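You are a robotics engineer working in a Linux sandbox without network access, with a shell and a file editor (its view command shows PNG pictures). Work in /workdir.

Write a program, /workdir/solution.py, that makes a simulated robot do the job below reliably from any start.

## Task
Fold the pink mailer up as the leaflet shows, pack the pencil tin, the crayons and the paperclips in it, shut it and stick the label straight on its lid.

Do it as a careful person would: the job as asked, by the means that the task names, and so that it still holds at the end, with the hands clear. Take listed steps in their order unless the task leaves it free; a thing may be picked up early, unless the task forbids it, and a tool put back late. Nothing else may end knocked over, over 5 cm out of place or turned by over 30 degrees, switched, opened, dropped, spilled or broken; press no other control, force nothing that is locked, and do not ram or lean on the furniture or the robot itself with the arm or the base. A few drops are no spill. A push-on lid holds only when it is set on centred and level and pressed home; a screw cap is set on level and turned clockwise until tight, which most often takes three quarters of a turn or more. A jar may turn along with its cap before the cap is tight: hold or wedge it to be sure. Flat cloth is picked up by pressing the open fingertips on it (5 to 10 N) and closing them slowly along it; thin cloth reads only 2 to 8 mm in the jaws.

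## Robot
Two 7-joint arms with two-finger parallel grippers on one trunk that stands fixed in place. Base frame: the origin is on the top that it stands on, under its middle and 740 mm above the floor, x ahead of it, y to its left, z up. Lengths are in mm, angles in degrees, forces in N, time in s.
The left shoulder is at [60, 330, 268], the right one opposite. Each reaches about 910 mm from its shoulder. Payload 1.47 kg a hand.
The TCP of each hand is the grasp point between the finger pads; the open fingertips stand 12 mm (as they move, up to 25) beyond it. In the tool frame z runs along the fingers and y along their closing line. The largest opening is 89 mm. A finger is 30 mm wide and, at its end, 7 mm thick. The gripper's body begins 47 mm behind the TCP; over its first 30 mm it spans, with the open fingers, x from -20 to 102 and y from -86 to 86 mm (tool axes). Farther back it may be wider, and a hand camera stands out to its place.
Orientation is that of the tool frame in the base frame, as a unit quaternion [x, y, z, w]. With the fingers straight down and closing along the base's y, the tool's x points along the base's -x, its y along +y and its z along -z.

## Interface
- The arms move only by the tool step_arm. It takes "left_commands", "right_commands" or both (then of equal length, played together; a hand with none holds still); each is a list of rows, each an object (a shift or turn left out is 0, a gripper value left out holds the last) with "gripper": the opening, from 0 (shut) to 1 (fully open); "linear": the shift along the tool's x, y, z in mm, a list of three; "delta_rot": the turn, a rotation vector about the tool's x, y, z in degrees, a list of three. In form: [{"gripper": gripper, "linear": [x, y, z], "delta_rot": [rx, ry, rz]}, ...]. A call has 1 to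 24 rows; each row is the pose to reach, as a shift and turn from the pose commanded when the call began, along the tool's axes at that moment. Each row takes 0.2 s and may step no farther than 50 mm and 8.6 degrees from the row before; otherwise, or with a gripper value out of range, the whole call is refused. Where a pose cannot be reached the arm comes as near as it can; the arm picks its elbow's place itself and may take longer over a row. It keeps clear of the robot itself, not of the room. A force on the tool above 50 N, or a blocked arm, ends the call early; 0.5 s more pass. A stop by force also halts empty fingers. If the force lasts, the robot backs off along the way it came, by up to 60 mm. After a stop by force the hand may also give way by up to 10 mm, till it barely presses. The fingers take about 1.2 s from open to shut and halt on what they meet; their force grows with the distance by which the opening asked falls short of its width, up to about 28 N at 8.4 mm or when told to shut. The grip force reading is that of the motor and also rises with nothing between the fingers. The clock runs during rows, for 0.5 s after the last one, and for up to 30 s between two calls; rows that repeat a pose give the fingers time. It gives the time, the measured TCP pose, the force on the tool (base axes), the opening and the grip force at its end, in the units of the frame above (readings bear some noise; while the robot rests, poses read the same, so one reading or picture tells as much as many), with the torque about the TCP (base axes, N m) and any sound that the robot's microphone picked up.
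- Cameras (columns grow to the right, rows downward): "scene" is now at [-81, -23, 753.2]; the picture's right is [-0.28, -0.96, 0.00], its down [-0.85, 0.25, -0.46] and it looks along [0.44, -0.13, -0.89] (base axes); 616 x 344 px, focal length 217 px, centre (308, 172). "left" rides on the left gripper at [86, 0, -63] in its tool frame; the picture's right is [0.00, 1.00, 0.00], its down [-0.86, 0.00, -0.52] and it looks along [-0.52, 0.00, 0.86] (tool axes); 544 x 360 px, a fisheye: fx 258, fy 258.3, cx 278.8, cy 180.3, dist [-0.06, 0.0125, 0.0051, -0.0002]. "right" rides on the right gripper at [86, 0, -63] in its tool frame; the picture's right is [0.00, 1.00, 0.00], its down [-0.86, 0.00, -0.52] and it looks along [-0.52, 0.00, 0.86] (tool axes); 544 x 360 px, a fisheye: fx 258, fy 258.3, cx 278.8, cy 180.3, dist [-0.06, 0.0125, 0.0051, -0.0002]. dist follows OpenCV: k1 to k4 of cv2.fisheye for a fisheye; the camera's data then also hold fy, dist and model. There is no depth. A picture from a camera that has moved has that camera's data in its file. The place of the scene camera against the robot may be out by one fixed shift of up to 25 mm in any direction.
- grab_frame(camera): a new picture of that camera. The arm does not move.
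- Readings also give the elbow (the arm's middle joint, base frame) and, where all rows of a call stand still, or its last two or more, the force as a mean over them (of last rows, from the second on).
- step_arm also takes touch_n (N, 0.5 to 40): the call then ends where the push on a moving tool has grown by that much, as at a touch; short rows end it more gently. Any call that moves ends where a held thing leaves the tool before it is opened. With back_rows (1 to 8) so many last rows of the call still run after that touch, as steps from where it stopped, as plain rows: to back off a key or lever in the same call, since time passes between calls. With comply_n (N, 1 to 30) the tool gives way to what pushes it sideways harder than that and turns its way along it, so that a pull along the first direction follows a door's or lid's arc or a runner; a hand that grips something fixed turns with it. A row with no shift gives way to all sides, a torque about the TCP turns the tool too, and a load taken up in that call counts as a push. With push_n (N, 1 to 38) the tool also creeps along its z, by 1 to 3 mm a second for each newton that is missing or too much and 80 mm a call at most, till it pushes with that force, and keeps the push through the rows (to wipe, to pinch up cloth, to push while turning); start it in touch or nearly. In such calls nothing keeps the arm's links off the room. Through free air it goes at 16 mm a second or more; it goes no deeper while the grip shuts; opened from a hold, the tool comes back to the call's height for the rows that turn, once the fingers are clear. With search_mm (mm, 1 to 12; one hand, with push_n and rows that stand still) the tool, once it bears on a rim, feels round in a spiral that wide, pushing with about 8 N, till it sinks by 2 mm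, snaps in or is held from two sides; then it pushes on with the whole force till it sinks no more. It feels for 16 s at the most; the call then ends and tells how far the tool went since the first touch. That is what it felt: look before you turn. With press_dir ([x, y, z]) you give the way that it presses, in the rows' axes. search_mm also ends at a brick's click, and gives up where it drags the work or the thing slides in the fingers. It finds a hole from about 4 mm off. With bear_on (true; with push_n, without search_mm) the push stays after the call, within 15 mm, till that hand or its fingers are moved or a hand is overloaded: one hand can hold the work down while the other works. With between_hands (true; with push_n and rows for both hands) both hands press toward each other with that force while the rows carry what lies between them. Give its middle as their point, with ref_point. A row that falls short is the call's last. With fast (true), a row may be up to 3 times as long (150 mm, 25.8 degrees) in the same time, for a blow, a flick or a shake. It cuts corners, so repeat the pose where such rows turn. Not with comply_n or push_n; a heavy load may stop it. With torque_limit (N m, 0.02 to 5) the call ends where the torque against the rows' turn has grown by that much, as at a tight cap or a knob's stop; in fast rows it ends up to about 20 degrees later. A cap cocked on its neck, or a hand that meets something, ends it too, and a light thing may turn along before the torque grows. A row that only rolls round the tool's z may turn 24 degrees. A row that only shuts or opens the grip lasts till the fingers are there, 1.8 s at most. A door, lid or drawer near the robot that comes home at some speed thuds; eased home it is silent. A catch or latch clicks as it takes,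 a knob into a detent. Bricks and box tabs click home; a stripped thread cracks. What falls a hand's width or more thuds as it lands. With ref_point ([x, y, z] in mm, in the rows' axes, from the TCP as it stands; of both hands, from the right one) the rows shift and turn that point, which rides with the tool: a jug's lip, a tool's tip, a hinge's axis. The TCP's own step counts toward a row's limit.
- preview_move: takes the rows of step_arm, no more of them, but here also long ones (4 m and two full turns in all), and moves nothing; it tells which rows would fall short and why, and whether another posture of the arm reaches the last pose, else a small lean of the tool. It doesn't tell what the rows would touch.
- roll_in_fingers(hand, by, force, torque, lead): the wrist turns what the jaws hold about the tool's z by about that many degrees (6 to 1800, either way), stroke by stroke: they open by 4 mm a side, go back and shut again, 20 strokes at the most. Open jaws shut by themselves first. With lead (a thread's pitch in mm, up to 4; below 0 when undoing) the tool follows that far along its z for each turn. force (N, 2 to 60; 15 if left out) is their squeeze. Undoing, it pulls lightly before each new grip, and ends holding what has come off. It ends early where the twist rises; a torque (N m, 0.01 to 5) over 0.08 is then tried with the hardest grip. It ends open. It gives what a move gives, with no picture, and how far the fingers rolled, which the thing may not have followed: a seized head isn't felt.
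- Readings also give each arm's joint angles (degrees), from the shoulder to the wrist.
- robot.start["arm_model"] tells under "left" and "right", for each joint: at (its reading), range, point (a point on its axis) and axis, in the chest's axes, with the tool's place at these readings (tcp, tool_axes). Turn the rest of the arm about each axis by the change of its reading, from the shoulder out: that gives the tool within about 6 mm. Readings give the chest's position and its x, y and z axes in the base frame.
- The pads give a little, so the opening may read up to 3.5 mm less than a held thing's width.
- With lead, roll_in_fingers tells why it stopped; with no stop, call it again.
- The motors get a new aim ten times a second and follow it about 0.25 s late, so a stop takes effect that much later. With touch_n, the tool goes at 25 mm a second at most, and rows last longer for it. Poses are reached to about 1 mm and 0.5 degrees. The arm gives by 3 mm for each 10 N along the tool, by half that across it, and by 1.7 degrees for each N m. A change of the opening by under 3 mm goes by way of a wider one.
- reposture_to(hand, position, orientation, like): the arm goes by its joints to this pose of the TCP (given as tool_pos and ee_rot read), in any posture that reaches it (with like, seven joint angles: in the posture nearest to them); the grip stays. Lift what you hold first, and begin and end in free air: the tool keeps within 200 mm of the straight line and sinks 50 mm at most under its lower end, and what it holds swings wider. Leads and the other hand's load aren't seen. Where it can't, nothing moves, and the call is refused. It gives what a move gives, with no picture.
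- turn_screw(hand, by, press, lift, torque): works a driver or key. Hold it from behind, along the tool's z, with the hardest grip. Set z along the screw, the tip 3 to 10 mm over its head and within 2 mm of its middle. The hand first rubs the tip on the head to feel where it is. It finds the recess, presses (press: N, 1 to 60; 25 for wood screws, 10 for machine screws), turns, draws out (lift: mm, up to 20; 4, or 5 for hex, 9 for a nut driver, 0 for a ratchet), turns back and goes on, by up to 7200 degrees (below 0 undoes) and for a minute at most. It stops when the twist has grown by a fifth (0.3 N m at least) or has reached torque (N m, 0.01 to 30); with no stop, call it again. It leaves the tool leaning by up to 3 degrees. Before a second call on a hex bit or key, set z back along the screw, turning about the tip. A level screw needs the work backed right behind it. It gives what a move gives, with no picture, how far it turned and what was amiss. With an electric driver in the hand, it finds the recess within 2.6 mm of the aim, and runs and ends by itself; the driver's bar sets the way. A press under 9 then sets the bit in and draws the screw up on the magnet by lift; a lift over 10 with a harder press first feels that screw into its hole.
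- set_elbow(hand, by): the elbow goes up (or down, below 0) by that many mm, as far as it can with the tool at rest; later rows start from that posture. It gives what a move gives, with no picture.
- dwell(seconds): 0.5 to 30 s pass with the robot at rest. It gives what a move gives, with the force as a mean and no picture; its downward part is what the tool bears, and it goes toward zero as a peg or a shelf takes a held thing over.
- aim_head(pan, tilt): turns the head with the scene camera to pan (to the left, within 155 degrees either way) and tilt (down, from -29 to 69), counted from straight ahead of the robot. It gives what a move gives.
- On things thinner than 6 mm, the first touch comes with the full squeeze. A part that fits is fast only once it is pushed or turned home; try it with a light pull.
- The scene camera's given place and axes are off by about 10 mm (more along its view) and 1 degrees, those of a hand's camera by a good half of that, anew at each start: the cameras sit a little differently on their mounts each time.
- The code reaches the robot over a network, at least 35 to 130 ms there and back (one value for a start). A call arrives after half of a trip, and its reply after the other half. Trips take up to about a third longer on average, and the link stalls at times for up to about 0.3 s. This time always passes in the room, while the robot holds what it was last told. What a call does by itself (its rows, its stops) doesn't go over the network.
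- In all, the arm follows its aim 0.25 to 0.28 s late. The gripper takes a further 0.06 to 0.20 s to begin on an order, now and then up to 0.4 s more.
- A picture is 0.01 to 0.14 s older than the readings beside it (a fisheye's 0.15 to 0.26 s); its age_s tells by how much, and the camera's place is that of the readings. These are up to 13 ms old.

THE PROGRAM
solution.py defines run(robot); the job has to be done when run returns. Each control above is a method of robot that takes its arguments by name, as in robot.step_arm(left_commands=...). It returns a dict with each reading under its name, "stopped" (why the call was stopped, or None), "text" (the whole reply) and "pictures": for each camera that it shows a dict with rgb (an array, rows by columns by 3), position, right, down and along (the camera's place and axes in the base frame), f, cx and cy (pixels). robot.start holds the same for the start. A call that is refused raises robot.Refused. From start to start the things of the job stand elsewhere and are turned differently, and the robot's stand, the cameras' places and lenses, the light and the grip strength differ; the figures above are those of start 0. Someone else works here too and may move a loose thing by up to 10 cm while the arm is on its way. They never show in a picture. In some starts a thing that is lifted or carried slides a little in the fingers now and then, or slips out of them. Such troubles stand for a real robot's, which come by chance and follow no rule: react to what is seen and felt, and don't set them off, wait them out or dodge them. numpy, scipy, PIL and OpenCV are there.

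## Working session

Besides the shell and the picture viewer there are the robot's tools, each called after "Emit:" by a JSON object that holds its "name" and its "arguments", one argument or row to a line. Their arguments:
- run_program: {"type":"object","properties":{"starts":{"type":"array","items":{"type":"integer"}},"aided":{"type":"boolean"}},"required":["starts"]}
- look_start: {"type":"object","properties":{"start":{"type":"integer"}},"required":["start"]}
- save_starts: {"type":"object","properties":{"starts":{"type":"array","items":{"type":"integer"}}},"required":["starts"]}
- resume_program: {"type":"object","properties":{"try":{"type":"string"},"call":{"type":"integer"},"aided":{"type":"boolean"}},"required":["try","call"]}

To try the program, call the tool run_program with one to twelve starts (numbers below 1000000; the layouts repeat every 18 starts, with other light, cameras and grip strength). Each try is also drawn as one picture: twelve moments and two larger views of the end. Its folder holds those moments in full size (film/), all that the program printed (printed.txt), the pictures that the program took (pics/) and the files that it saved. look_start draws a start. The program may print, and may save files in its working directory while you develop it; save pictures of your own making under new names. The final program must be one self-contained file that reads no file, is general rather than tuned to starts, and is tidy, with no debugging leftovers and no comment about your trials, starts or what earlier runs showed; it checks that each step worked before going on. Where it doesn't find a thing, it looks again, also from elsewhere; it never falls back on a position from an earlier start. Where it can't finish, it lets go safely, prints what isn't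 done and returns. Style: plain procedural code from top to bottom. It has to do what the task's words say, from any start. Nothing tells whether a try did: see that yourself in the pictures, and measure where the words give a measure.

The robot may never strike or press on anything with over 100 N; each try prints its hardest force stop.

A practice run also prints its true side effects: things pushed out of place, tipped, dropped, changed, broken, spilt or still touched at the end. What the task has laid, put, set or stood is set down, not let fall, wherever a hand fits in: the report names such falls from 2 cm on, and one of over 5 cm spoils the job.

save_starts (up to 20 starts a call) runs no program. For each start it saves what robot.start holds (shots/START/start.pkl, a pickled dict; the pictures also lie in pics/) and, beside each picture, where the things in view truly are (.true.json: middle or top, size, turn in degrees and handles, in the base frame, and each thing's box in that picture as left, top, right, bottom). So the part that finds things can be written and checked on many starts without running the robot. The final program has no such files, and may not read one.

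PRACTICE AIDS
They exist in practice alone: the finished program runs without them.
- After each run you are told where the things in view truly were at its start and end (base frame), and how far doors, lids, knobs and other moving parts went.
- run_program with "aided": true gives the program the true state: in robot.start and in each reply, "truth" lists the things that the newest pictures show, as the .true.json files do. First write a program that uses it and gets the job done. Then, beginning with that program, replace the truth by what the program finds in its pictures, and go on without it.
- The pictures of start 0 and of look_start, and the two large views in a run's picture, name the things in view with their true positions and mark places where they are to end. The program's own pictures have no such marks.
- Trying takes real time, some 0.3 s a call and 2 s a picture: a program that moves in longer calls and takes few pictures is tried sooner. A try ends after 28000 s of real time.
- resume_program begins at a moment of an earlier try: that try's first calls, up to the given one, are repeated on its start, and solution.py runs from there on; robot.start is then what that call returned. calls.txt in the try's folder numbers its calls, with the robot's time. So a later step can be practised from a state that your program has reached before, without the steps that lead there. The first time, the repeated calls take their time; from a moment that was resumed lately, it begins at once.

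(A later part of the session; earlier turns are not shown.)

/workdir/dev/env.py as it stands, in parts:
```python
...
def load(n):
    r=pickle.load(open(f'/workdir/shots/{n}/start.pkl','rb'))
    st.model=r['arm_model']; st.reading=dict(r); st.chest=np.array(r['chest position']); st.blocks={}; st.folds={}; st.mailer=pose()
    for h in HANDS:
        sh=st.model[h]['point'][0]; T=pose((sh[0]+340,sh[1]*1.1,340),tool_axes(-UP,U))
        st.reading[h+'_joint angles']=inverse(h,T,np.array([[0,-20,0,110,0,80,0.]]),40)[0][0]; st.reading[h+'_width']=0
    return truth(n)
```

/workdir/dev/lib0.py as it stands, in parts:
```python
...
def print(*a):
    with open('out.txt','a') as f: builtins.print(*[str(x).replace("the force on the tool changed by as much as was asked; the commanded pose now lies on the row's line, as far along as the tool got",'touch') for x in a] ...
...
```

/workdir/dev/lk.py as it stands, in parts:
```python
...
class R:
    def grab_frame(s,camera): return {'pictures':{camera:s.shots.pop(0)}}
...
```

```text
truly, at the start (base frame, mm): pink mailer middle [314.0, 82.0, 2.0], turned 85.0 degrees; pencil tin middle [-3.0, -163.0, 8.0], turned -160.0 degrees; pink mailer inside top [310.0, 83.0, 3.0], turned 85.0 degrees; crayons middle [171.0, -269.0, 9.0], turned -67.0 degrees; paperclips middle [343.0, -298.0, 8.0], turned -35.0 degrees; pink mailer right front ear middle [426.0, 206.0, 2.0], turned to -0.0 degrees (shut 90.0, open 0.0); pink mailer right outer wall middle [327.0, 228.0, 2.0], turned to -0.0 degrees (shut 90.0, open 0.0); pink mailer front wall middle [415.0, 73.0, 2.0], turned to 0.0 degrees (shut 90.0, open 0.0); pink mailer right wall top middle [331.0, 268.0, 2.0], turned to 0.0 degrees (shut 90.0, open 0.0); pink mailer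 right inner wall middle [335.0, 308.0, 2.0], turned to 0.0 degrees (shut 90.0, open 0.0); pink mailer right back ear middle [226.0, 225.0, 2.0], turned to 0.0 degrees (shut 90.0, open 0.0); pink mailer back wall middle [213.0, 92.0, 2.0], turned to -0.0 degrees (shut 90.0, open 0.0); pink mailer left front ear middle [401.0, -60.0, 2.0], turned to -0.0 degrees (shut 90.0, open 0.0); pink mailer left outer wall middle [300.0, -63.0, 2.0], turned to 0.0 degrees (shut 90.0, open 0.0); pink mailer left inner wall middle [293.0, -144.0, 2.0], turned to 0.0 degrees (shut 90.0, open 0.0); pink mailer left wall top middle [296.0, -104.0, 2.0], turned to 0.0 degrees (shut 90.0, open 0.0)
truly, at the end (base frame, mm): label middle [353.0, 59.0, 76.0], turned 93.0 degrees; pink mailer right wall top middle [347.0, 155.0, 77.0], turned to 81.9 degrees (shut 90.0, open 0.0); pink mailer right outer wall middle [347.0, 158.0, 39.0], turned to 89.7 degrees (shut 90.0, open 0.0); pink mailer right inner wall middle [348.0, 151.0, 41.0], turned to 97.5 degrees (shut 90.0, open 0.0); pink mailer right lid wing middle [347.0, 142.0, 46.0], turned to 98.7 degrees (shut 90.0, open 0.0); pink mailer left wall top middle [360.0, -55.0, 77.0], turned to 82.2 degrees (shut 90.0, open 0.0); pink mailer lid middle [354.0, 50.0, 74.0], turned to 91.1 degrees (shut 90.0, open 0.0); pink mailer left outer wall middle [360.0, -59.0, 39.0], turned to 89.7 degrees (shut 90.0, open 0.0); pink mailer front wall middle [418.0, 54.0, 39.0], turned to 89.2 degrees (shut 90.0, open 0.0); pink mailer tuck flap middle [415.0, 53.0, 38.0], turned to 88.6 degrees (shut 90.0, open 0.0); pink mailer left inner wall middle [360.0, -52.0, 40.0], turned to 97.2 degrees (shut 90.0, open 0.0)
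truly, parts that move: pink mailer right front ear turns from 90 (shut) to 0 (open) degrees: -0 at the start, -5.9 to 150.4 on the way, 89.6 at the end; pink mailer right outer wall turns from 90 (shut) to 0 (open) degrees: -0 at the start, -0.1 to 92.9 on the way, 89.7 at the end; pink mailer front wall turns from 90 (shut) to 0 (open) degrees: 0 at the start, 0 to 138.7 on the way, 89.2 at the end; pink mailer right wall top turns from 90 (shut) to 0 (open) degrees: 0 at the start, 0 to 99.1 on the way, 81.9 at the end; pink mailer right inner wall turns from 90 (shut) to 0 (open) degrees: 0 at the start, 0 to 106.3 on the way, 97.5 at the end; pink mailer right back ear turns from 90 (shut) to 0 (open) degrees: 0 at the start, -73.1 to 154.7 on the way, 89.6 at the end; pink mailer back wall turns from 90 (shut) to 0 (open) degrees: -0 at the start, -0 to 160.6 on the way, 91 at the end; pink mailer left front ear turns from 90 (shut) to 0 (open) degrees: -0 at the start, -5.9 to 148.2 on the way, 89.6 at the end
The mailer is folded, packed, shut and labelled.

start 130: the program ran to its end; ended at 831 s after 466 calls; force stops 0; side effects: none; picture: runs/080_start130/film.png
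truly, at the start (base frame, mm): pink mailer middle [288.0, 190.0, 2.0], turned 61.0 degrees; pencil tin middle [89.0, -86.0, 8.0], turned 82.0 degrees; pink mailer inside top [285.0, 192.0, 3.0], turned 61.0 degrees; crayons middle [286.0, -124.0, 9.0], turned 153.0 degrees; paperclips middle [244.0, -291.0, 8.0], turned -160.0 degrees; pink mailer right inner wall middle [397.0, 389.0, 2.0], turned to 0.0 degrees (shut 90.0, open 0.0); pink mailer right wall top middle [378.0, 354.0, 2.0], turned to 0.0 degrees (shut 90.0, open 0.0); pink mailer left front ear middle [312.0, 25.0, 2.0], turned to -0.0 degrees (shut 90.0, open 0.0); pink mailer front wall middle [377.0, 142.0, 2.0], turned to 0.0 degrees (shut 90.0, open 0.0); pink mailer right outer wall middle [358.0, 318.0, 2.0], turned to -0.0 degrees (shut 90.0, open 0.0); pink mailer right front ear middle [441.0, 260.0, 2.0], turned to -0.0 degrees (shut 90.0, open 0.0); pink mailer right back ear middle [265.0, 356.0, 2.0], turned to 0.0 degrees (shut 90.0, open 0.0); pink mailer left outer wall middle [219.0, 62.0, 2.0], turned to -0.0 degrees (shut 90.0, open 0.0); pink mailer left wall top middle [199.0, 26.0, 2.0], turned to 0.0 degrees (shut 90.0, open 0.0); pink mailer left inner wall middle [180.0, -9.0, 2.0], turned to 0.0 degrees (shut 90.0, open 0.0); pink mailer right lid wing middle [171.0, 397.0, 2.0], turned to 0.0 degrees (shut 90.0, open 0.0)
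truly, at the end (base frame, mm): pink mailer middle [322.0, 40.0, 2.0], turned 94.0 degrees; pencil tin middle [332.0, 49.0, 28.0], turned 94.0 degrees; pink mailer inside top [318.0, 40.0, 3.0], turned 94.0 degrees; crayons middle [317.0, 73.0, 12.0], turned -175.0 degrees; paperclips middle [326.0, 10.0, 11.0], turned -176.0 degrees; label middle [146.0, 538.0, 75.0], turned 68.0 degrees; pink mailer tuck flap middle [392.0, 46.0, 132.0], turned to 62.6 degrees (shut 90.0, open 0.0); pink mailer left lid wing middle [334.0, -52.0, 89.0], turned to 98.2 degrees (shut 90.0, open 0.0); pink mailer left wall top middle [330.0, -65.0, 77.0], turned to 83.4 degrees (shut 90.0, open 0.0); pink mailer lid middle [311.0, 39.0, 112.0], turned to 54.1 degrees (shut 90.0, open 0.0); pink mailer left outer wall middle [330.0, -68.0, 39.0], turned to 89.7 degrees (shut 90.0, open 0.0); pink mailer front wall middle [385.0, 45.0, 39.0], turned to 91.0 degrees (shut 90.0, open 0.0); pink mailer right lid wing middle [320.0, 133.0, 89.0], turned to 98.8 degrees (shut 90.0, open 0.0); pink mailer back wall middle [259.0, 36.0, 39.0], turned to 91.0 degrees (shut 90.0, open 0.0); pink mailer right wall top middle [314.0, 145.0, 77.0], turned to 83.1 degrees (shut 90.0, open 0.0)
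truly, parts that move: pink mailer right inner wall turns from 90 (shut) to 0 (open) degrees: 0 at the start, 0 to 109.3 on the way, 96.3 at the end; pink mailer right wall top turns from 90 (shut) to 0 (open) degrees: 0 at the start, 0 to 99.4 on the way, 83.1 at the end; pink mailer left front ear turns from 90 (shut) to 0 (open) degrees: -0 at the start, -5.7 to 147.7 on the way, 89.6 at the end; pink mailer front wall turns from 90 (shut) to 0 (open) degrees: 0 at the start, 0 to 138.6 on the way, 91 at the end; pink mailer right outer wall turns from 90 (shut) to 0 (open) degrees: -0 at the start, -0.1 to 90.3 on the way, 89.7 at the end; pink mailer right front ear turns from 90 (shut) to 0 (open) degrees: -0 at the start, -5.7 to 149 on the way, 89.6 at the end; pink mailer right back ear turns from 90 (shut) to 0 (open) degrees: 0 at the start, -72.8 to 154.7 on the way, 89.6 at the end; pink mailer left outer wall turns from 90 (shut) to 0 (open) degrees: -0 at the start, -0.1 to 90.3 on the way, 89.7 at the end
Stopped: the lid did not go home. Not done: shutting it, sticking the label on.

start 131: the program ran to its end; ended at 990 s after 554 calls; force stops 0; side effects: none; picture: runs/080_start131/film.png
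truly, at the start (base frame, mm): pink mailer middle [254.0, -134.0, 2.0], turned 70.0 degrees; pencil tin middle [139.0, -574.0, 8.0], turned 62.0 degrees; pink mailer inside top [251.0, -133.0, 3.0], turned 70.0 degrees; crayons middle [322.0, -484.0, 9.0], turned 84.0 degrees; paperclips middle [324.0, -381.0, 8.0], turned 1.0 degrees; label middle [282.0, 275.0, 75.0], turned 103.0 degrees; pink mailer right front ear middle [394.0, -42.0, 2.0], turned to -0.0 degrees (shut 90.0, open 0.0); pink mailer front wall middle [349.0, -168.0, 2.0], turned to 0.0 degrees (shut 90.0, open 0.0); pink mailer right outer wall middle [304.0, 3.0, 2.0], turned to -0.0 degrees (shut 90.0, open 0.0); pink mailer right wall top middle [318.0, 42.0, 2.0], turned to 0.0 degrees (shut 90.0, open 0.0); pink mailer right inner wall middle [332.0, 80.0, 2.0], turned to 0.0 degrees (shut 90.0, open 0.0); pink mailer left front ear middle [303.0, -294.0, 2.0], turned to -0.0 degrees (shut 90.0, open 0.0); pink mailer right back ear middle [206.0, 26.0, 2.0], turned to 0.0 degrees (shut 90.0, open 0.0); pink mailer left inner wall middle [177.0, -347.0, 2.0], turned to 0.0 degrees (shut 90.0, open 0.0); pink mailer left wall top middle [191.0, -310.0, 2.0], turned to 0.0 degrees (shut 90.0, open 0.0); pink mailer left outer wall middle [205.0, -271.0, 2.0], turned to -0.0 degrees (shut 90.0, open 0.0)
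truly, at the end (base frame, mm): label middle [355.0, -36.0, 76.0], turned 87.0 degrees; pink mailer left wall top middle [349.0, -155.0, 77.0], turned to 85.1 degrees (shut 90.0, open 0.0); label feeder middle [250.0, 268.0, 38.0], turned 103.0 degrees; pink mailer left outer wall middle [349.0, -158.0, 39.0], turned to 89.7 degrees (shut 90.0, open 0.0); pink mailer left inner wall middle [350.0, -151.0, 40.0], turned to 94.3 degrees (shut 90.0, open 0.0); pink mailer left lid wing middle [349.0, -142.0, 46.0], turned to 100.2 degrees (shut 90.0, open 0.0); pink mailer right wall top middle [364.0, 55.0, 77.0], turned to 81.9 degrees (shut 90.0, open 0.0); pink mailer lid middle [356.0, -50.0, 74.0], turned to 91.1 degrees (shut 90.0, open 0.0); pink mailer right outer wall middle [364.0, 58.0, 39.0], turned to 89.7 degrees (shut 90.0, open 0.0); pink mailer front wall middle [421.0, -54.0, 39.0], turned to 89.2 degrees (shut 90.0, open 0.0); pink mailer tuck flap middle [418.0, -54.0, 38.0], turned to 88.6 degrees (shut 90.0, open 0.0); pink mailer right inner wall middle [363.0, 51.0, 41.0], turned to 97.5 degrees (shut 90.0, open 0.0)
truly, parts that move: pink mailer right front ear turns from 90 (shut) to 0 (open) degrees: -0 at the start, -6.3 to 148.5 on the way, 89.6 at the end; pink mailer front wall turns from 90 (shut) to 0 (open) degrees: 0 at the start, 0 to 139 on the way, 89.2 at the end; pink mailer right outer wall turns from 90 (shut) to 0 (open) degrees: -0 at the start, -0.2 to 90.3 on the way, 89.7 at the end; pink mailer right wall top turns from 90 (shut) to 0 (open) degrees: 0 at the start, 0 to 86 on the way, 81.9 at the end; pink mailer right inner wall turns from 90 (shut) to 0 (open) degrees: 0 at the start, 0 to 110.1 on the way, 97.5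 at the end; pink mailer left front ear turns from 90 (shut) to 0 (open) degrees: -0 at the start, -6.3 to 150.1 on the way, 89.6 at the end; pink mailer right back ear turns from 90 (shut) to 0 (open) degrees: 0 at the start, -73.2 to 161.2 on the way, 89.6 at the end; pink mailer left inner wall turns from 90 (shut) to 0 (open) degrees: 0 at the start, 0 to 134.6 on the way, 94.3 at the end
The mailer is folded, packed, shut and labelled.
```

View /workdir/runs/080_start130/film.png

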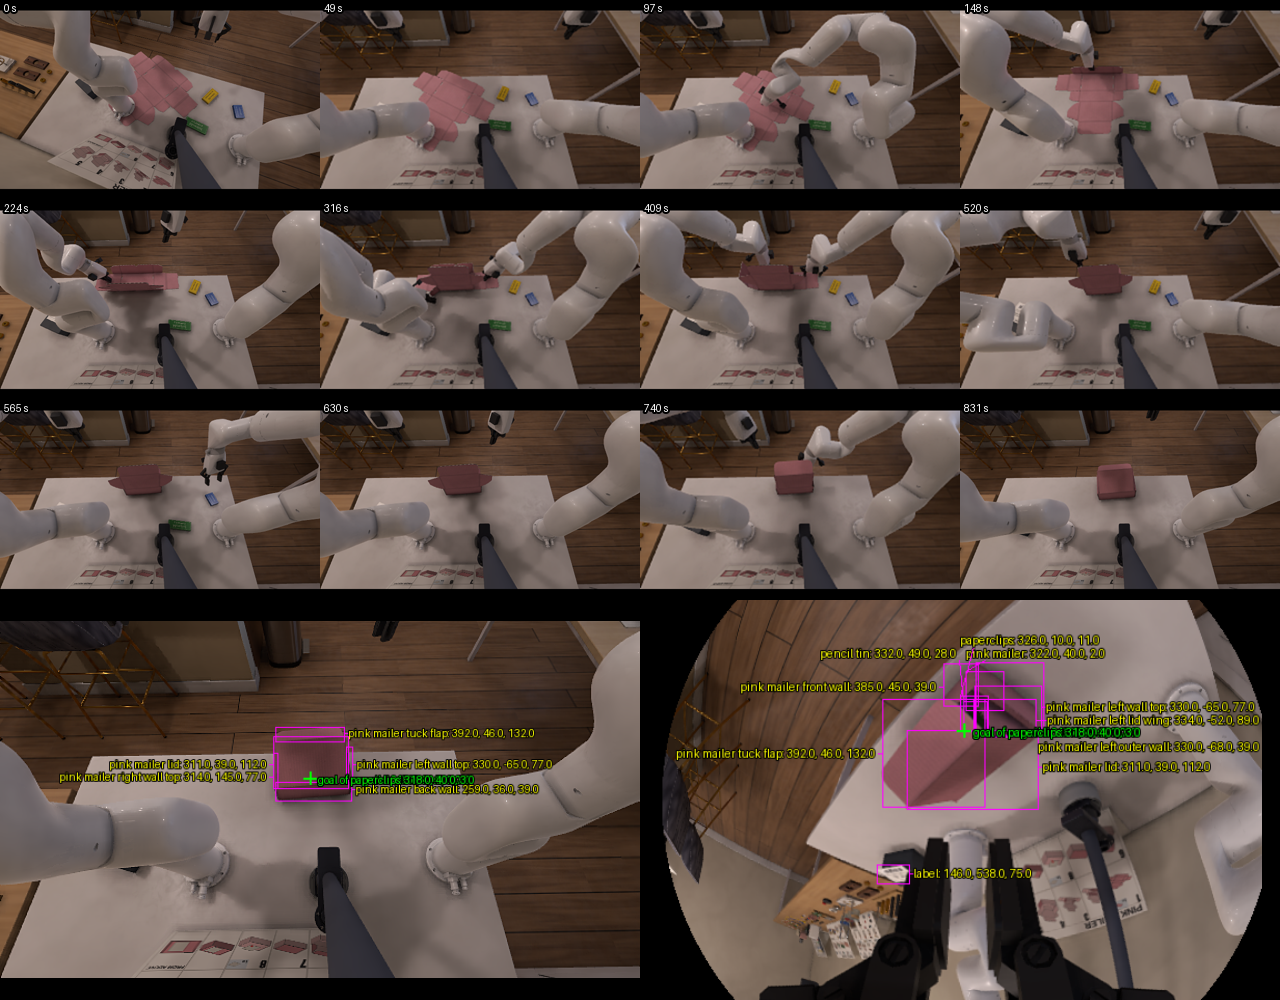

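```bash
cd /workdir; tail -75 runs/080_start130/calls.txt | cut -c1-200; ls runs/080_start130/pics | tail -20
```

```text
392 703.3 s step_arm
393 704.7 s step_arm
394 707.6 s reposture_to
395 709.4 s step_arm
396 711.2 s reposture_to
397 714.4 s step_arm
398 718.5 s reposture_to
399 720.2 s step_arm
400 724.6 s step_arm
401 730.2 s dwell
402 734.0 s step_arm
403 739.8 s reposture_to
404 740.9 s dwell
405 740.9 s grab_frame
406 741.1 s grab_frame
407 741.2 s grab_frame
408 745.2 s reposture_to
409 746.4 s step_arm
410 748.6 s step_arm
411 750.0 s step_arm
412 751.2 s step_arm
413 752.4 s step_arm
414 754.0 s step_arm
415 756.2 s reposture_to
416 757.7 s step_arm
417 758.7 s step_arm
418 760.4 s step_arm
419 761.4 s step_arm
420 763.0 s step_arm
421 764.6 s step_arm
422 766.1 s step_arm
423 767.5 s step_arm
424 769.2 s step_arm
425 770.9 s step_arm
426 772.1 s step_arm
427 774.2 s step_arm
428 775.4 s step_arm
429 776.6 s step_arm
430 779.6 s step_arm
431 781.6 s step_arm
432 783.3 s step_arm
433 785.0 s step_arm
434 786.2 s step_arm
435 787.4 s step_arm
436 790.1 s step_arm
437 792.3 s step_arm
438 794.2 s step_arm
439 795.5 s step_arm
440 796.2 s step_arm
441 797.4 s step_arm
442 798.7 s step_arm
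443 799.9 s step_arm
444 801.1 s step_arm
445 802.7 s step_arm
446 805.1 s step_arm
447 806.7 s step_arm
448 808.1 s step_arm
449 808.9 s step_arm
450 809.9 s step_arm
451 811.8 s step_arm
452 814.0 s step_arm
453 815.2 s step_arm
454 816.4 s step_arm
455 818.9 s reposture_to
456 821.5 s reposture_to
457 822.6 s dwell
458 822.6 s grab_frame
459 822.8 s grab_frame
460 822.9 s grab_frame
461 824.5 s step_arm
462 825.7 s step_arm
463 827.0 s step_arm
464 828.1 s step_arm
465 829.3 s step_arm
466 830.5 s step_arm
410_left.json
410_left.png
431_right.json
431_right.png
432_scene.json
432_scene.png
433_left.json
433_left.png
450_left.json
450_left.png
451_scene.json
451_scene.png
452_right.json
452_right.png
504_right.json
504_right.png
505_scene.json
505_scene.png
506_left.json
506_left.png
```

```bash
cd /workdir && ./b core see job dbg; cat dev/lg.py; sed -n 1,52p dev/dbg.py; sed -n '/^def lid_frames/,/^# ---/p' dev/job.py
```

```text
06:16:26
"""python dev/lg.py run_dir from to : calls with tip positions in the mailer frame"""
import sys,pickle,numpy as np
sys.path.insert(0,'/workdir'); import solution as S
from scipy.spatial.transform import Rotation as R
d='/workdir/runs/'+sys.argv[1]; L=pickle.load(open(d+'/log.pkl','rb')); EV,ST=pickle.load(open(d+'/ev.pkl','rb'))
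a,b=int(sys.argv[2]),int(sys.argv[3]); J=len(sys.argv)>4; last={}
for n,name,kw,r in L:
    tr={S.SH[t['name'].replace('pink mailer ','')]:t['now'] for t in r.get('truth',[]) if t['name'].replace('pink mailer ','') in S.SH}
    ch=' '.join(f'{k}{v:.0f}' for k,v in tr.items() if abs(v-last.get(k,0))>1.5); last.update({k:v for k,v in tr.items() if abs(v-last.get(k,0))>1.5})
    if not a<=n<=b or name=='grab_frame': continue
    M=[e for e in EV if e['n']<=n][-1]['mailer']; out=''
    hs=[h for h in S.HANDS if h+'_commands' in kw or kw.get('hand')==h]
    for h in hs:
        T=S.pose(r[h+'_tool_pos'],R.from_quat(r[h+'_ee_rot']).as_matrix()); w=r[h+'_width']; tip=S.carry(np.linalg.inv(M)@T,(0,0,S.tip_reach(min(w,89))))
        F=M[:3,:3].T@r.get(h+'_mean force',r[h+'_contact_force'])
        out+=f"{h[0].upper()} tip{tip.round(1).tolist()} w{w:.0f} F{F.round(1).tolist()}".replace(', ',',')+(' '+str(np.round(r[h+'_joint angles']).astype(int).tolist()).replace(', ',',') if J else '')
    print(n,name[:4],f"{r['time']:.0f}",out,' '.join(k for k in kw if k.endswith('_n')),ch,(r.get('stopped') or '')[:40],r.get('heard',''))

# ================================================================ DEV ONLY
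import pickle, builtins, time as _time, traceback
LOG=[]; TR={}; SHOWN={}
def P(*a):
    with open('out.txt','a') as f: builtins.print(*a,file=f)
class Spy:
    def __init__(s,r):
        s.r=r; s.start=dict(r.start); s.Refused=r.Refused; s.n=0; s.shots=[]; s.t=r.start.get('time',0)
        s.start.setdefault('arm_model',MODEL); s.seen(s.start)
    def seen(s,r):
        s.t=r.get('time',s.t)
        for t in r.get('truth',[]): TR[t['name'].replace('pink mailer ','')]=dict(t,t=s.t)
    def __getattr__(s,name):
        def f(**kw):
            try: r=getattr(s.r,name)(**kw)
            except s.r.Refused as e:
                s.n+=1; P(f'  #{s.n} REFUSED',name,str(e)[:150],np.round(kw.get('position',0)),np.round(kw.get('like',0))); raise
            s.n+=1; s.seen(r)
            if name=='grab_frame': s.shots.append(r['pictures'][kw['camera']])
            LOG.append((s.n,name,kw,{k:v for k,v in r.items() if k not in('pictures','text')}))
            ex={k:v for k,v in r.items() if not k.startswith(('left_','right_','chest','head','left joints','right joints','stopped','stops so')) and k not in('text','time','truth','pictures','taken')}
            if ex: P(f'  #{s.n} EXTRA',str(ex)[:250])
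            if r.get('stopped') and 'as was asked' not in r['stopped']: P(f'  #{s.n} STOP',r['stopped'][:130])
            if name=='reposture_to':
                d=np.array(r[kw['hand']+'_joint angles'])-kw['like']
                if abs(d).max()>15: P(f'  #{s.n} posture',kw['hand'],np.round(kw['like']),'got',r[kw['hand']+'_joint angles'])
            return r
        return f
MODEL= {'left': {'at': [41.91, 4.95, 7.93, 95.48, -0.69, 79.62, -130.06], 'range': [[-175.0, 175.0], [-116.0, 118.0], [-175.0, 175.0], [-3.0, 181.0], [-175.0, 175.0], [-95.0, 178.0], [-175.0, 175.0]], 'point': [[60.0, 330.0, 0.0], [60.0, 330.0, 0.0], [78.8, 313.1, 291.9], [112.5, 273.1, 287.5], [339.1, 5.2, 302.0], [339.1, 5.2, 302.0], [388.0, -53.0, 205.0]], 'axis': [[0.0, 0.0, -1.0], [0.668, 0.7442, 0.0], [-0.0642, 0.0576, -0.9963], [0.7639, 0.6452, -0.0119], [-0.6331, 0.7528, 0.1802], [0.7654, 0.6436, 0.0], [0.0, 0.0, 1.0]], 'slides': [False, False, False, False, False, False, False], 'tcp': [388.0, -53.0, 55.2], 'tool_axes': [[-1.0, 0.0, 0.0], [0.0, 1.0, 0.0], [0.0, 0.0, -1.0]]}, 'right': {'at': [-89.46, -14.88, 0.58, 124.01, 0.15, 70.87, 91.05], 'range': [[-175.0, 175.0], [-116.0, 118.0], [-175.0, 175.0], [-3.0, 181.0], [-175.0, 175.0], [-95.0, 178.0], [-175.0, 175.0]], 'point': [[60.0, -330.0, 0.0], [60.0, -330.0, 0.0], [59.3, -254.8, 283.2], [60.3, -305.5, 296.7], [66.9, -654.4, 257.6], [66.9, -654.4, 257.6], [68.3, -730.4, 160.6]], 'axis': [[0.0, 0.0, 1.0], [1.0, 0.0095, 0.0], [-0.0024, 0.2567, 0.9665], [0.9998, 0.0193, -0.0026], [0.0173, -0.9446, -0.3278], [0.9998, 0.0184, 0.0], [0.0, 0.0, -1.0]], 'slides': [False, False, False, False, False, False, False], 'tcp': [68.3, -730.4, 10.8], 'tool_axes': [[-1.0, 0.0, 0.0], [0.0, 1.0, 0.0], [0.0, 0.0, -1.0]]}}
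FLAT={'pink mailer':(0,0),'front wall':(0,-64),'back wall':(0,64),'right outer wall':(108,0),'left outer wall':(-108,0)}
def true_frame():
    now=st.robot.t; A=[];B=[];w=0
    for n,uv in FLAT.items():
        if n in TR and TR[n]['t']==now:
            A.append(complex(*uv)); B.append(complex(*TR[n].get('pivot',TR[n]['centre'])[:2]))
            if 'axis' in TR[n]: w+=4000*complex(*TR[n]['axis'][:2])/(complex(*uv)/abs(complex(*uv))*-1j)
    if not A: return None
    A=np.array(A);B=np.array(B); w+=np.sum((B-B.mean())*np.conj(A-A.mean()))
    if TR['pink mailer']['t']==now: w+=3000*np.exp(1j*np.radians(TR['pink mailer']['yaw']))
    w/=abs(w); c=B.mean()-w*A.mean()
    return flat_pose(c.real,c.imag,np.degrees(np.angle(w)))
SH={'front wall':'F','back wall':'B','lid':'L','tuck flap':'T'}
for _s in('left','right'):
    for _n,_k in (('front ear','fe'),('back ear','be'),('outer wall','o'),('wall top','t'),('inner wall','i'),('lid wing','w')): SH[_s+' '+_n]=('+' if _s=='right' else '-')+_k
EV=[]; STATES={}; FIT=[]; VIEWS=[]; RESUME=None
def D(tag):
    now=st.robot.t; T=true_frame(); B=st.mailer; s=''; E=None
    if T is not None: E=np.linalg.inv(B)@T; E=(E[0,3],E[1,3],heading(E[:,0])); s="d(%.0f,%.0f,%.1f)"%E
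    m=TR.get('pink mailer')
    if m and m['t']==now and (m['tilt']>1 or m['centre'][2]>3): s+=f" z{m['centre'][2]:.0f} tilt{m['tilt']}"
    for n in ('lid','left back ear','right back ear'):
def lid_frames(lid, tuck):
    """Frames on the lid's crease and on the tuck flap's: z runs along the panel, and y out of its outer face."""
    first = pose((0, 64, 76.5), spin(U * lid))
    return first, first @ pose(125 * UP, spin(U * tuck))


def on_tuck_flap(side, lid, tuck, opening, back=0):
    axes = leaning(side * U, 55, side * U)
    return st.mailer @ lid_frames(lid, tuck)[1] @ tips_at((side * 62, 0, 42) - back * axes[:, 2], axes, 3)[0], opening


def behind_wing(side, angle):
    along, normal = np.array([(side * cos(angle), -sin(angle), 0), (side * sin(angle), cos(angle), 0)])
    axes = spin(-side * np.interp(angle, (10, 150), (18, 58)) * UP) @ leaning(side * U, 72, -side * U)
    return pushing([side * 97, 64 - 10 * cos(angle), 146] + 48 * along + 1.5 * normal, normal, axes)


def over_lid(side, lid, radius, lean, opening):
    """The hand astride the tuck flap's crease, with its rear fingertip on the lid."""
    point = carry(lid_frames(lid, 0)[0], (side * 20, 1.5, radius))
    return on_mailer(tips_at(point, leaning(-V, lean, side * U), opening, V))[0]


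def tucking(side, lid, tuck, lean, reach=45):
    """The same, with its front fingertip on the tuck flap, so far from the crease."""
    first, second = lid_frames(lid, tuck)
    _, depth, radius = carry(np.linalg.inv(first) @ second, (0, 1.5, reach))
    opening = (1.5 - depth) / cos(lid - lean)
    return over_lid(side, lid, radius - opening * sin(lid - lean), lean, opening)


# ---------------------------------------------------------------- holding the mailer
```

Emit:
{"name": "run_program", "arguments": {
  "starts": [130],
  "aided": true
}}

```text
start 130: the program ran to its end; ended at 942 s after 534 calls; force stops 0; side effects: none; picture: runs/081_start130/film.png
truly, at the start (base frame, mm): pink mailer middle [288.0, 190.0, 2.0], turned 61.0 degrees; pencil tin middle [89.0, -86.0, 8.0], turned 82.0 degrees; pink mailer inside top [285.0, 192.0, 3.0], turned 61.0 degrees; crayons middle [286.0, -124.0, 9.0], turned 153.0 degrees; paperclips middle [244.0, -291.0, 8.0], turned -160.0 degrees; pink mailer right inner wall middle [397.0, 389.0, 2.0], turned to 0.0 degrees (shut 90.0, open 0.0); pink mailer right wall top middle [378.0, 354.0, 2.0], turned to 0.0 degrees (shut 90.0, open 0.0); pink mailer left front ear middle [312.0, 25.0, 2.0], turned to -0.0 degrees (shut 90.0, open 0.0); pink mailer front wall middle [377.0, 142.0, 2.0], turned to 0.0 degrees (shut 90.0, open 0.0); pink mailer right outer wall middle [358.0, 318.0, 2.0], turned to -0.0 degrees (shut 90.0, open 0.0); pink mailer right front ear middle [441.0, 260.0, 2.0], turned to -0.0 degrees (shut 90.0, open 0.0); pink mailer right back ear middle [265.0, 356.0, 2.0], turned to 0.0 degrees (shut 90.0, open 0.0); pink mailer left outer wall middle [219.0, 62.0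, 2.0], turned to -0.0 degrees (shut 90.0, open 0.0); pink mailer left wall top middle [199.0, 26.0, 2.0], turned to 0.0 degrees (shut 90.0, open 0.0); pink mailer left inner wall middle [180.0, -9.0, 2.0], turned to 0.0 degrees (shut 90.0, open 0.0); pink mailer right lid wing middle [171.0, 397.0, 2.0], turned to 0.0 degrees (shut 90.0, open 0.0)
truly, at the end (base frame, mm): label middle [351.0, 60.0, 76.0], turned 91.0 degrees; pink mailer right wall top middle [349.0, 154.0, 77.0], turned to 88.9 degrees (shut 90.0, open 0.0); pink mailer right outer wall middle [349.0, 157.0, 39.0], turned to 89.6 degrees (shut 90.0, open 0.0); pink mailer right inner wall middle [350.0, 150.0, 40.0], turned to 90.5 degrees (shut 90.0, open 0.0); pink mailer right lid wing middle [349.0, 141.0, 46.0], turned to 99.0 degrees (shut 90.0, open 0.0); pink mailer left wall top middle [359.0, -56.0, 77.0], turned to 88.1 degrees (shut 90.0, open 0.0); pink mailer lid middle [354.0, 49.0, 74.0], turned to 91.1 degrees (shut 90.0, open 0.0); pink mailer left outer wall middle [359.0, -60.0, 39.0], turned to 89.6 degrees (shut 90.0, open 0.0); pink mailer front wall middle [418.0, 52.0, 39.0], turned to 89.2 degrees (shut 90.0, open 0.0); pink mailer left inner wall middle [358.0, -52.0, 40.0], turned to 91.3 degrees (shut 90.0, open 0.0); pink mailer tuck flap middle [415.0, 52.0, 38.0], turned to 88.6 degrees (shut 90.0, open 0.0)
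truly, parts that move: pink mailer right inner wall turns from 90 (shut) to 0 (open) degrees: 0 at the start, 0 to 108.3 on the way, 90.5 at the end; pink mailer right wall top turns from 90 (shut) to 0 (open) degrees: 0 at the start, 0 to 99.4 on the way, 88.9 at the end; pink mailer left front ear turns from 90 (shut) to 0 (open) degrees: -0 at the start, -6.1 to 148.6 on the way, 89.6 at the end; pink mailer front wall turns from 90 (shut) to 0 (open) degrees: 0 at the start, 0 to 138.9 on the way, 89.2 at the end; pink mailer right outer wall turns from 90 (shut) to 0 (open) degrees: -0 at the start, -0.1 to 90.3 on the way, 89.6 at the end; pink mailer right front ear turns from 90 (shut) to 0 (open) degrees: -0 at the start, -6.1 to 150.1 on the way, 89.6 at the end; pink mailer right back ear turns from 90 (shut) to 0 (open) degrees: 0 at the start, -71.5 to 155.6 on the way, 89.6 at the end; pink mailer left outer wall turns from 90 (shut) to 0 (open) degrees: -0 at the start, -0.2 to 90.3 on the way, 89.6 at the end
The mailer is folded, packed, shut and labelled.
```

```bash
cd /workdir && sed -n '/pack penci/,/plan_peel/p' runs/081_start130/out.txt | cut -c1-140; n=$(grep lower_lid runs/081_start130/out.txt | sed -E 's/#([0-9]+).*/\1/'); python dev/lg.py 081_start130 $((n-26)) $((n+14))
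```

```text
#357 629s pack penci at[ 10. -10.  28.] yaw1 tilt0 d(0,-4,-0.5)  
#363 634s see_mailer -1 q0.96 <> d(-1,0,0.1)  
#366 643s take_front_wall 1 d(-0,1,-0.3)  
#373 650s see_mailer -1 q0.86 <> d(-1,1,-0.1)  L[0.5,0.1,3.9]
#380 669s overbend right d(0,2,-0.6) B85 T128 L[0.0,1.6,0.6] R[-0.3,-0.8,4.5]
#383 676s crease_tuck_flap -1 d(-0,1,-0.1) T73 L[0.7,0.7,2.4]
#389 696s overbend right d(0,2,-0.5) B91 L-5 -w171 L[0.6,1.2,0.6] R[-0.1,-1.1,0.2]
#395 705s see_mailer -1 q0.88 <-w96> d(-1,0,0.2) L-1 -w100 
#403 721s take_front_wall -1 d(-1,-0,0.1) T65 
#407 737s overbend left d(-1,0,0.5) L-6 +w170 L[0.2,-1.1,0.0] R[-0.3,1.2,0.1]
#413 746s see_mailer 1 q0.75 <+w96> d(-2,-0,0.1) L-1 +w99 
  #435 STOP stopped in row 4 (right hand): the held thing left the tool; the commanded pose is now the measured one
#442 794s lower_lid -1 d(-4,4,-1.6) L76 T104 L[0.6,0.8,11.8] R[-0.9,2.3,3.5]
#450 805s press_lid_home -1 d(-4,2,-1.2) L91 T89 
#461 819s see_mailer -1 q0.98 <l92> d(-1,-0,0.1)  
#462 822s plan_peeling ('left', 1, 24, 1) d(-1,0,0.0)  
416 step 753 L tip[102.3,-29.6,82.3] w0 F[0.3,1.4,8.9] comply_n push_n   
417 step 755 R tip[-46.1,-64.9,46.9] w40 F[-0.3,-0.5,-0.4]    
418 step 756 R tip[-46.3,-65.6,72.1] w40 F[-0.6,0.3,0.3]    
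419 step 757 R tip[-47.3,-64.1,156.2] w40 F[-0.1,-0.2,-0.8]    
420 step 758 R tip[-48.1,-63.4,159.6] w62 F[0.2,-0.2,-0.3]  T59 L-3  
421 repo 760 R tip[-19.8,76.2,283.4] w62 F[0.2,0.7,-1.1]  L-0 B85  
422 step 762 R tip[-20.6,41.5,205.1] w62 F[-0.1,1.6,-0.1]  T65 L4  
423 step 763 R tip[-19.9,36.1,194.2] w53 F[0.2,0.4,1.0]  T81 B88  
424 step 764 R tip[-19.8,31.5,185.4] w51 F[-0.7,0.0,1.5]  T95 L7  
425 step 765 R tip[-19.8,25.4,175.7] w46 F[2.0,0.5,1.1]  T108 L9  
426 step 767 R tip[-19.5,11.5,165.3] w48 F[-1.0,0.8,3.7]  T112 L16  
427 step 768 R tip[-19.4,-4.1,153.0] w48 F[-0.1,0.0,4.7]  L28  
428 step 770 R tip[-19.7,-13.8,138.7] w49 F[-0.6,-0.2,4.7]  L37  
429 step 772 R tip[-18.9,-19.9,123.3] w53 F[-0.4,-1.6,5.4]  T114 L46  
430 step 774 R tip[-19.7,-21.2,112.6] w59 F[-1.7,0.3,3.1]  L50  
431 step 776 R tip[-19.1,-24.3,102.5] w58 F[-0.7,-3.4,4.5]  L59  
432 step 777 R tip[-18.7,-21.4,97.4] w64 F[-0.3,0.4,3.2]    
433 step 779 R tip[-18.9,-24.2,95.5] w60 F[-1.5,3.7,7.1]  L65  
434 step 781 R tip[-18.4,-27.9,94.5] w58 F[-3.0,7.1,9.0]  L68  
435 step 782 R tip[-20.5,-25.1,107.5] w50 F[-0.1,-0.4,3.5]  T108 L62 stopped in row 4 (right hand): the held  
436 step 784 R tip[-19.7,-9.9,130.2] w47 F[0.9,-2.5,1.8]  T112 L53  
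437 step 786 R tip[-20.4,-14.7,118.1] w48 F[-0.2,-2.2,1.5]  L58  
438 step 788 R tip[-20.8,-16.6,109.5] w50 F[-0.5,-0.1,2.3]  T114 L61  
439 step 789 R tip[-20.8,-20.2,100.0] w54 F[-1.2,-3.3,3.8]  T109 L67  
440 step 791 R tip[-20.5,-19.4,95.6] w54 F[-0.8,-2.6,4.3]  T112 L71  
441 step 792 R tip[-20.4,-23.8,93.1] w54 F[-0.0,0.1,3.1]  T107 L74  
442 step 794 R tip[-20.5,-30.8,90.2] w51 F[-0.9,2.3,3.5]  L76 T104  
443 step 795 R tip[-21.3,-40.7,89.5] w80 F[-0.0,-0.6,0.3]  T98 L80  
444 step 796 L tip[103.1,-28.7,88.3] w0 F[-0.1,-0.4,-1.2]    
445 step 798 L tip[183.1,-28.6,118.5] w0 F[-0.2,0.0,0.4]  -i91 B91  
446 step 799 R tip[-20.7,-44.9,68.4] w84 F[-1.2,-0.2,2.8]  T92 L88  
447 step 802 R tip[-19.5,-34.7,69.4] w66 F[-0.0,-0.0,0.2]  L91 T89  
448 step 803 R tip[-19.7,-40.8,67.4] w80 F[-0.2,0.3,0.2]    
449 step 804 R tip[-20.2,-40.7,92.1] w80 F[-0.9,-0.8,0.7]    
450 step 805 R tip[-21.6,-40.0,127.6] w80 F[-0.7,0.4,0.2]    
451 step 806 R tip[-2.3,-40.1,144.8] w29 F[-0.0,-0.7,-0.6]    
452 step 808 R tip[-0.3,-39.8,81.2] w0 F[0.2,-0.2,0.8]    
453 step 810 R tip[0.0,-40.4,74.0] w0 F[-1.6,0.8,5.9] comply_n push_n   
454 step 812 R tip[-0.7,-39.4,95.8] w0 F[-0.7,0.9,0.0]    
455 step 813 R tip[-1.1,-39.9,198.1] w0 F[-0.6,-0.4,-1.6]    
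456 repo 815 L tip[309.8,-63.1,316.5] w0 F[-0.1,0.4,1.9]    
```

```bash
cd /workdir && python dev/mont.py 3 0.8 runs/080_start130/pics/{431_right,432_scene,433_left,450_left,451_scene,452_right,504_right,505_scene,506_left}.png; cat dev/mont.py
```

```text
import sys,cv2,numpy as np
# mont.py cols scale files...
cols=int(sys.argv[1]); sc=float(sys.argv[2]); ims=[]
for f in sys.argv[3:]:
    im=cv2.imread(f); im=cv2.resize(im,None,fx=sc,fy=sc,interpolation=cv2.INTER_AREA if sc<1 else cv2.INTER_CUBIC)
    cv2.putText(im,f[-34:-4],(3,12),0,0.4,(0,255,255),1); ims.append(im)
H=max(i.shape[0] for i in ims); W=max(i.shape[1] for i in ims)
out=np.zeros((H*((len(ims)+cols-1)//cols),W*cols,3),np.uint8)
for k,i in enumerate(ims): out[k//cols*H:k//cols*H+i.shape[0],k%cols*W:k%cols*W+i.shape[1]]=i
cv2.imwrite('/workdir/pics/a.png',out)
```

```bash
cd /workdir && cat > /tmp/stat.py <<'EOF'
import sys,pickle,glob,numpy as np
sys.path.insert(0,'/workdir/dev'); import sol_080 as S
from scipy.spatial.transform import Rotation as R
for d in sorted(glob.glob('/workdir/runs/0[6-9]*_start*')):
    try: L=pickle.load(open(d+'/log.pkl','rb')); EV,ST=pickle.load(open(d+'/ev.pkl','rb'))
    except Exception: continue
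    ev=[e for e in EV if e['tag'].startswith('lower_lid')]
    if not ev: continue
    e=ev[0]; side=int(e['tag'].split()[1]); M=e['mailer']; h='left' if side*M[1,0]>0 else 'right'
    calls=[c for c in L if c[0]<=e['n']]; i=max(k for k,c in enumerate(calls) if c[1]=='reposture_to')
    cs=calls[i+8:]; pre=[x for x in EV if x['n']<e['n']][-1]
    def ang(r,n):
        t=[t['now'] for t in r.get('truth',[]) if t['name']=='pink mailer '+n]; return '%.0f'%t[0] if t else '-'
    print(d[14:].replace('start',''),h[0],len(cs),np.round(pre['err'],0) if pre['err'] else '',' '.join('%.0f/%.0f'%tuple((M[:3,:3].T@r.get(h+'_mean force',r[h+'_contact_force']))[1:]) for n,_,kw,r in cs[1:6]),'T',ang(cs[2][3],'tuck flap'),'L',ang(cs[2][3],'lid'),'B',ang(cs[2][3],'back wall'),'F',ang(cs[2][3],'front wall'),'end',np.round(e['err'],0) if e['err'] else '')
EOF
python /tmp/stat.py | sed 's/\. /,/g; s/  */ /g'
```

```text
060_4 r 10 [1,1,0.] -1/4 -3/5 -3/5 0/4 1/4 T 109 L 58 B - F 90 end [ 1,-4, 0.]
061_3 r 10 [ 0,-1, 0.] -1/4 -0/4 -3/4 2/4 -0/3 T 114 L 59 B - F 90 end [ 0,-4, 0.]
061_8 l 10 [1,1,0.] -0/4 -3/4 -2/4 1/3 2/2 T 111 L 60 B - F 90 end [ 1,-5, 0.]
062_14 l 10 [-0, 0,-0.] -1/4 -2/5 0/4 1/3 1/4 T 109 L 58 B - F 90 end [-1,-4,-0.]
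062_37 l 10 [1,2,0.] 0/4 2/11 -1/16 1/2 -1/2 T 106 L 57 B - F 90 end [ 1,-6,-0.]
062_38 l 11 [-1, 1, 0.] -1/4 -1/2 -1/4 -2/3 -0/3 T 110 L 53 B - F 90 end [-1,-2,-0.]
062_41 l 12 [-2, 2, 0.] 2/2 -0/4 -1/4 -2/4 -1/4 T 110 L 48 B - F 90 end [-1,-4,-0.]
062_42 r 10 [-2, 0,-0.] -1/4 -2/3 -1/4 2/3 1/4 T 111 L 59 B - F 90 end [-2,-4, 1.]
062_45 r 10 [-0, 2,-0.] 0/3 -3/5 1/3 1/3 1/3 T 111 L 61 B - F 90 end [-1,-2, 0.]
062_46 r 10 [-2, 0,-0.] -2/5 -2/5 -3/5 1/4 0/3 T 111 L 58 B - F 90 end [-2,-5, 0.]
062_48 r 10 [ 0,-0,-0.] -2/5 -2/4 -1/5 1/3 3/3 T 111 L 58 B - F 90 end [-0,-5, 1.]
062_49 r 10 [1,1,0.] 0/4 -1/3 -1/5 1/3 1/3 T 112 L 59 B - F 90 end [ 0,-3, 1.]
062_7 r 10 [-3, 1, 0.] -1/4 -3/4 -1/4 0/3 1/3 T 110 L 59 B - F 90 end [-4,-4, 1.]
063_54 l 4 [-3, 1, 0.] -0/3 0/3 0/4 T 114 L 56 B - F 90 end [-2, 1, 0.]
063_55 l 4 [-2,-0,-0.] -0/3 -4/6 -5/7 T 114 L 57 B - F 90 end [-2,-0,-0.]
063_63 r 4 [1,2,0.] -1/4 -3/5 -3/5 T 112 L 61 B - F 90 end [ 0, 2,-0.]
063_64 r 4 [ 1, 0,-0.] -1/4 0/3 -1/5 T 114 L 56 B - F 90 end [ 1, 0,-0.]
063_65 r 4 [-2, 0, 0.] -2/5 -2/4 -1/4 T 114 L 57 B - F 90 end [-2,-0, 0.]
063_66 r 7 [-2, 1, 0.] -1/4 0/3 -3/5 3/2 -3/6 T 114 L 50 B - F 90 end [-3,-0, 0.]
063_67 r 4 [0,2,0.] -1/5 -2/4 -4/6 T 114 L 59 B - F 90 end [0,1,0.]
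063_70 l 4 [ 1, 1,-0.] -2/4 -2/5 -4/4 T 114 L 60 B - F 90 end [ 1, 1,-0.]
065_74 l 9 [-1, 1, 0.] -1/3 0/4 -2/3 3/4 -1/4 T 114 L 50 B - F 90 end [-1,-3,-1.]
065_77 l 7 [-1, 1, 0.] -1/5 -1/4 -1/4 -1/5 1/4 T 114 L 53 B - F 90 end [-2,-1,-0.]
065_78 r 6 [0,1,0.] -1/4 -2/4 1/4 2/4 2/5 T 114 L 59 B - F 90 end [0,0,0.]
065_80 l 8 [1,1,0.] -1/5 -2/4 1/2 -2/5 -1/6 T 111 L 53 B - F 90 end [ 0,-1,-1.]
065_81 r 8 [-1,-0,-0.] -2/4 -2/3 -2/4 1/3 -3/6 T 114 L 48 B - F 90 end [-1,-1, 0.]
065_83 r 7 [ 0,-0,-0.] -3/5 0/3 -2/5 -1/5 2/4 T 114 L 56 B - F 90 end [ 1,-0,-1.]
065_85 r 6 [-1,-0, 0.] 0/3 -2/5 0/3 3/6 4/6 T 114 L 59 B - F 90 end [-1,-1, 0.]
065_86 l 6 [-1, 2, 0.] 0/3 -2/5 1/5 3/4 5/6 T 112 L 59 B - F 90 end [ 1,-1,-1.]
065_89 r 7 [-1, 1, 0.] -1/4 -2/4 -2/5 1/5 -1/4 T 114 L 59 B - F 90 end [-1, 1, 0.]
069_88 l 6 [-2, 1, 0.] -2/5 -2/4 -3/6 -3/5 3/4 T 114 L 59 B - F 90 end [-2, 1, 0.]
069_94 r 6 [-4, 1, 0.] -1/4 -2/4 -2/5 1/4 1/4 T 114 L 59 B - F 90 end [-4, 1, 0.]
070_19 l 7 [ 0, 1,-0.] -1/4 0/3 -3/4 0/4 -1/4 T 114 L 57 B - F 90 end [-1, 1, 0.]
071_21 r 8 [ 1, 0,-0.] -2/5 -2/4 1/3 -3/7 -4/5 T 114 L 53 B - F 90 end [ 1,-1, 0.]
071_34 l 6 [1,1,0.] -2/5 -2/5 -3/6 -2/5 4/4 T 113 L 59 B - F 90 end [1,0,0.]
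071_51 r 7 [0,2,1.] -1/4 -3/5 -2/5 1/4 5/4 T 113 L 59 B - F 90 end [ 0,-2, 2.]
072_25 r 6 [1,2,0.] -1/5 -1/4 -3/5 0/4 2/3 T 114 L 59 B - F 90 end [1,1,0.]
072_27 r 6 [-1,-0,-0.] 1/2 -2/4 -3/6 -2/5 5/7 T 112 L 54 B - F 90 end [-1,-1, 0.]
072_28 r 6 [ 1,-1,-0.] -2/5 -1/3 -2/6 -0/5 4/6 T 114 L 55 B - F 90 end [ 1,-1, 0.]
072_30 r 6 [-0,-0,-0.] -3/6 0/3 -3/7 0/5 6/7 T 114 L 54 B - F 90 end [-1,-1, 0.]
072_33 r 6 [-0, 1, 0.] -1/4 -0/4 -3/5 -0/4 2/5 T 114 L 57 B - F 90 end [-0, 0, 0.]
072_36 l 6 [-2, 0,-0.] -1/4 -1/3 -3/6 -0/5 5/6 T 114 L 56 B - F 90 end [-1,-0, 0.]
076_105 r 6 [2,0,0.] -2/5 0/4 -3/6 -1/5 5/6 T 114 L 55 B - F 90 end [ 2,-1, 0.]
076_112 r 8 [1,2,0.] -2/5 -2/4 -3/5 -3/5 -2/4 T 108 L 48 B - F 90 end [ 0,-1, 1.]
076_15 r 6 [0,2,0.] -2/5 -2/4 -3/5 2/4 5/7 T 114 L 60 B - F 90 end [ 1,-1, 1.]
076_69 r 8 [1,3,0.] -1/3 -1/3 -2/3 -3/5 0/4 T 114 L 54 B - F 89 end [1,2,0.]
077_104 l 6 [0,2,0.] -1/4 -2/5 -3/5 -1/5 4/4 T 112 L 59 B - F 90 end [0,1,0.]
077_107 r 8 [ 1, 0,-0.] -1/5 -1/4 -1/4 -4/5 -4/5 T 114 L 52 B - F 90 end [ 1,-1,-0.]
077_112 r 8 [0,2,0.] -1/5 -2/5 -2/5 0/4 2/2 T 113 L 60 B - F 90 end [0,0,1.]
077_67 r 6 [-0, 2, 0.] -2/5 -1/5 -3/6 -2/5 4/3 T 114 L 58 B - F 90 end [-0, 1, 0.]
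078_102 r 14 [ 1,-0,-0.] 1/3 -4/5 1/3 4/7 6/10 T 114 L 58 B - F 90 end [ 1,-0,-1.]
079_106 l 7 [-1, 1,-0.] -1/5 -1/4 -3/6 -2/5 4/5 T 114 L 58 B - F 90 end [-1,-0,-0.]
079_67 r 6 [0,2,0.] -1/5 -2/5 -3/5 -1/4 4/4 T 114 L 59 B - F 90 end [0,1,0.]
081_130 r 14 [-2,-0, 0.] 0/3 -3/5 0/3 4/7 7/9 T 114 L 59 B - F 90 end [-4, 4,-2.]
```

```bash
cd /workdir && cat > dev/peek.py <<'EOF'
import numpy as np
def run(robot):
    r=robot.start
    print({k:v for k,v in r.items() if k.startswith(('left_','right_','stopped','time')) and 'joint' not in k and 'elbow' not in k and 'torque' not in k})
    T={}
    for c in('left','right','scene'):
        for t in robot.grab_frame(camera=c).get('truth',[]): T[t['name']]=t
    print({n[12:] or n:(t.get('now'),t['centre']) for n,t in T.items() if n.startswith('pink')})
EOF
cp dev/peek.py solution.py
```

```text
(no output)
```

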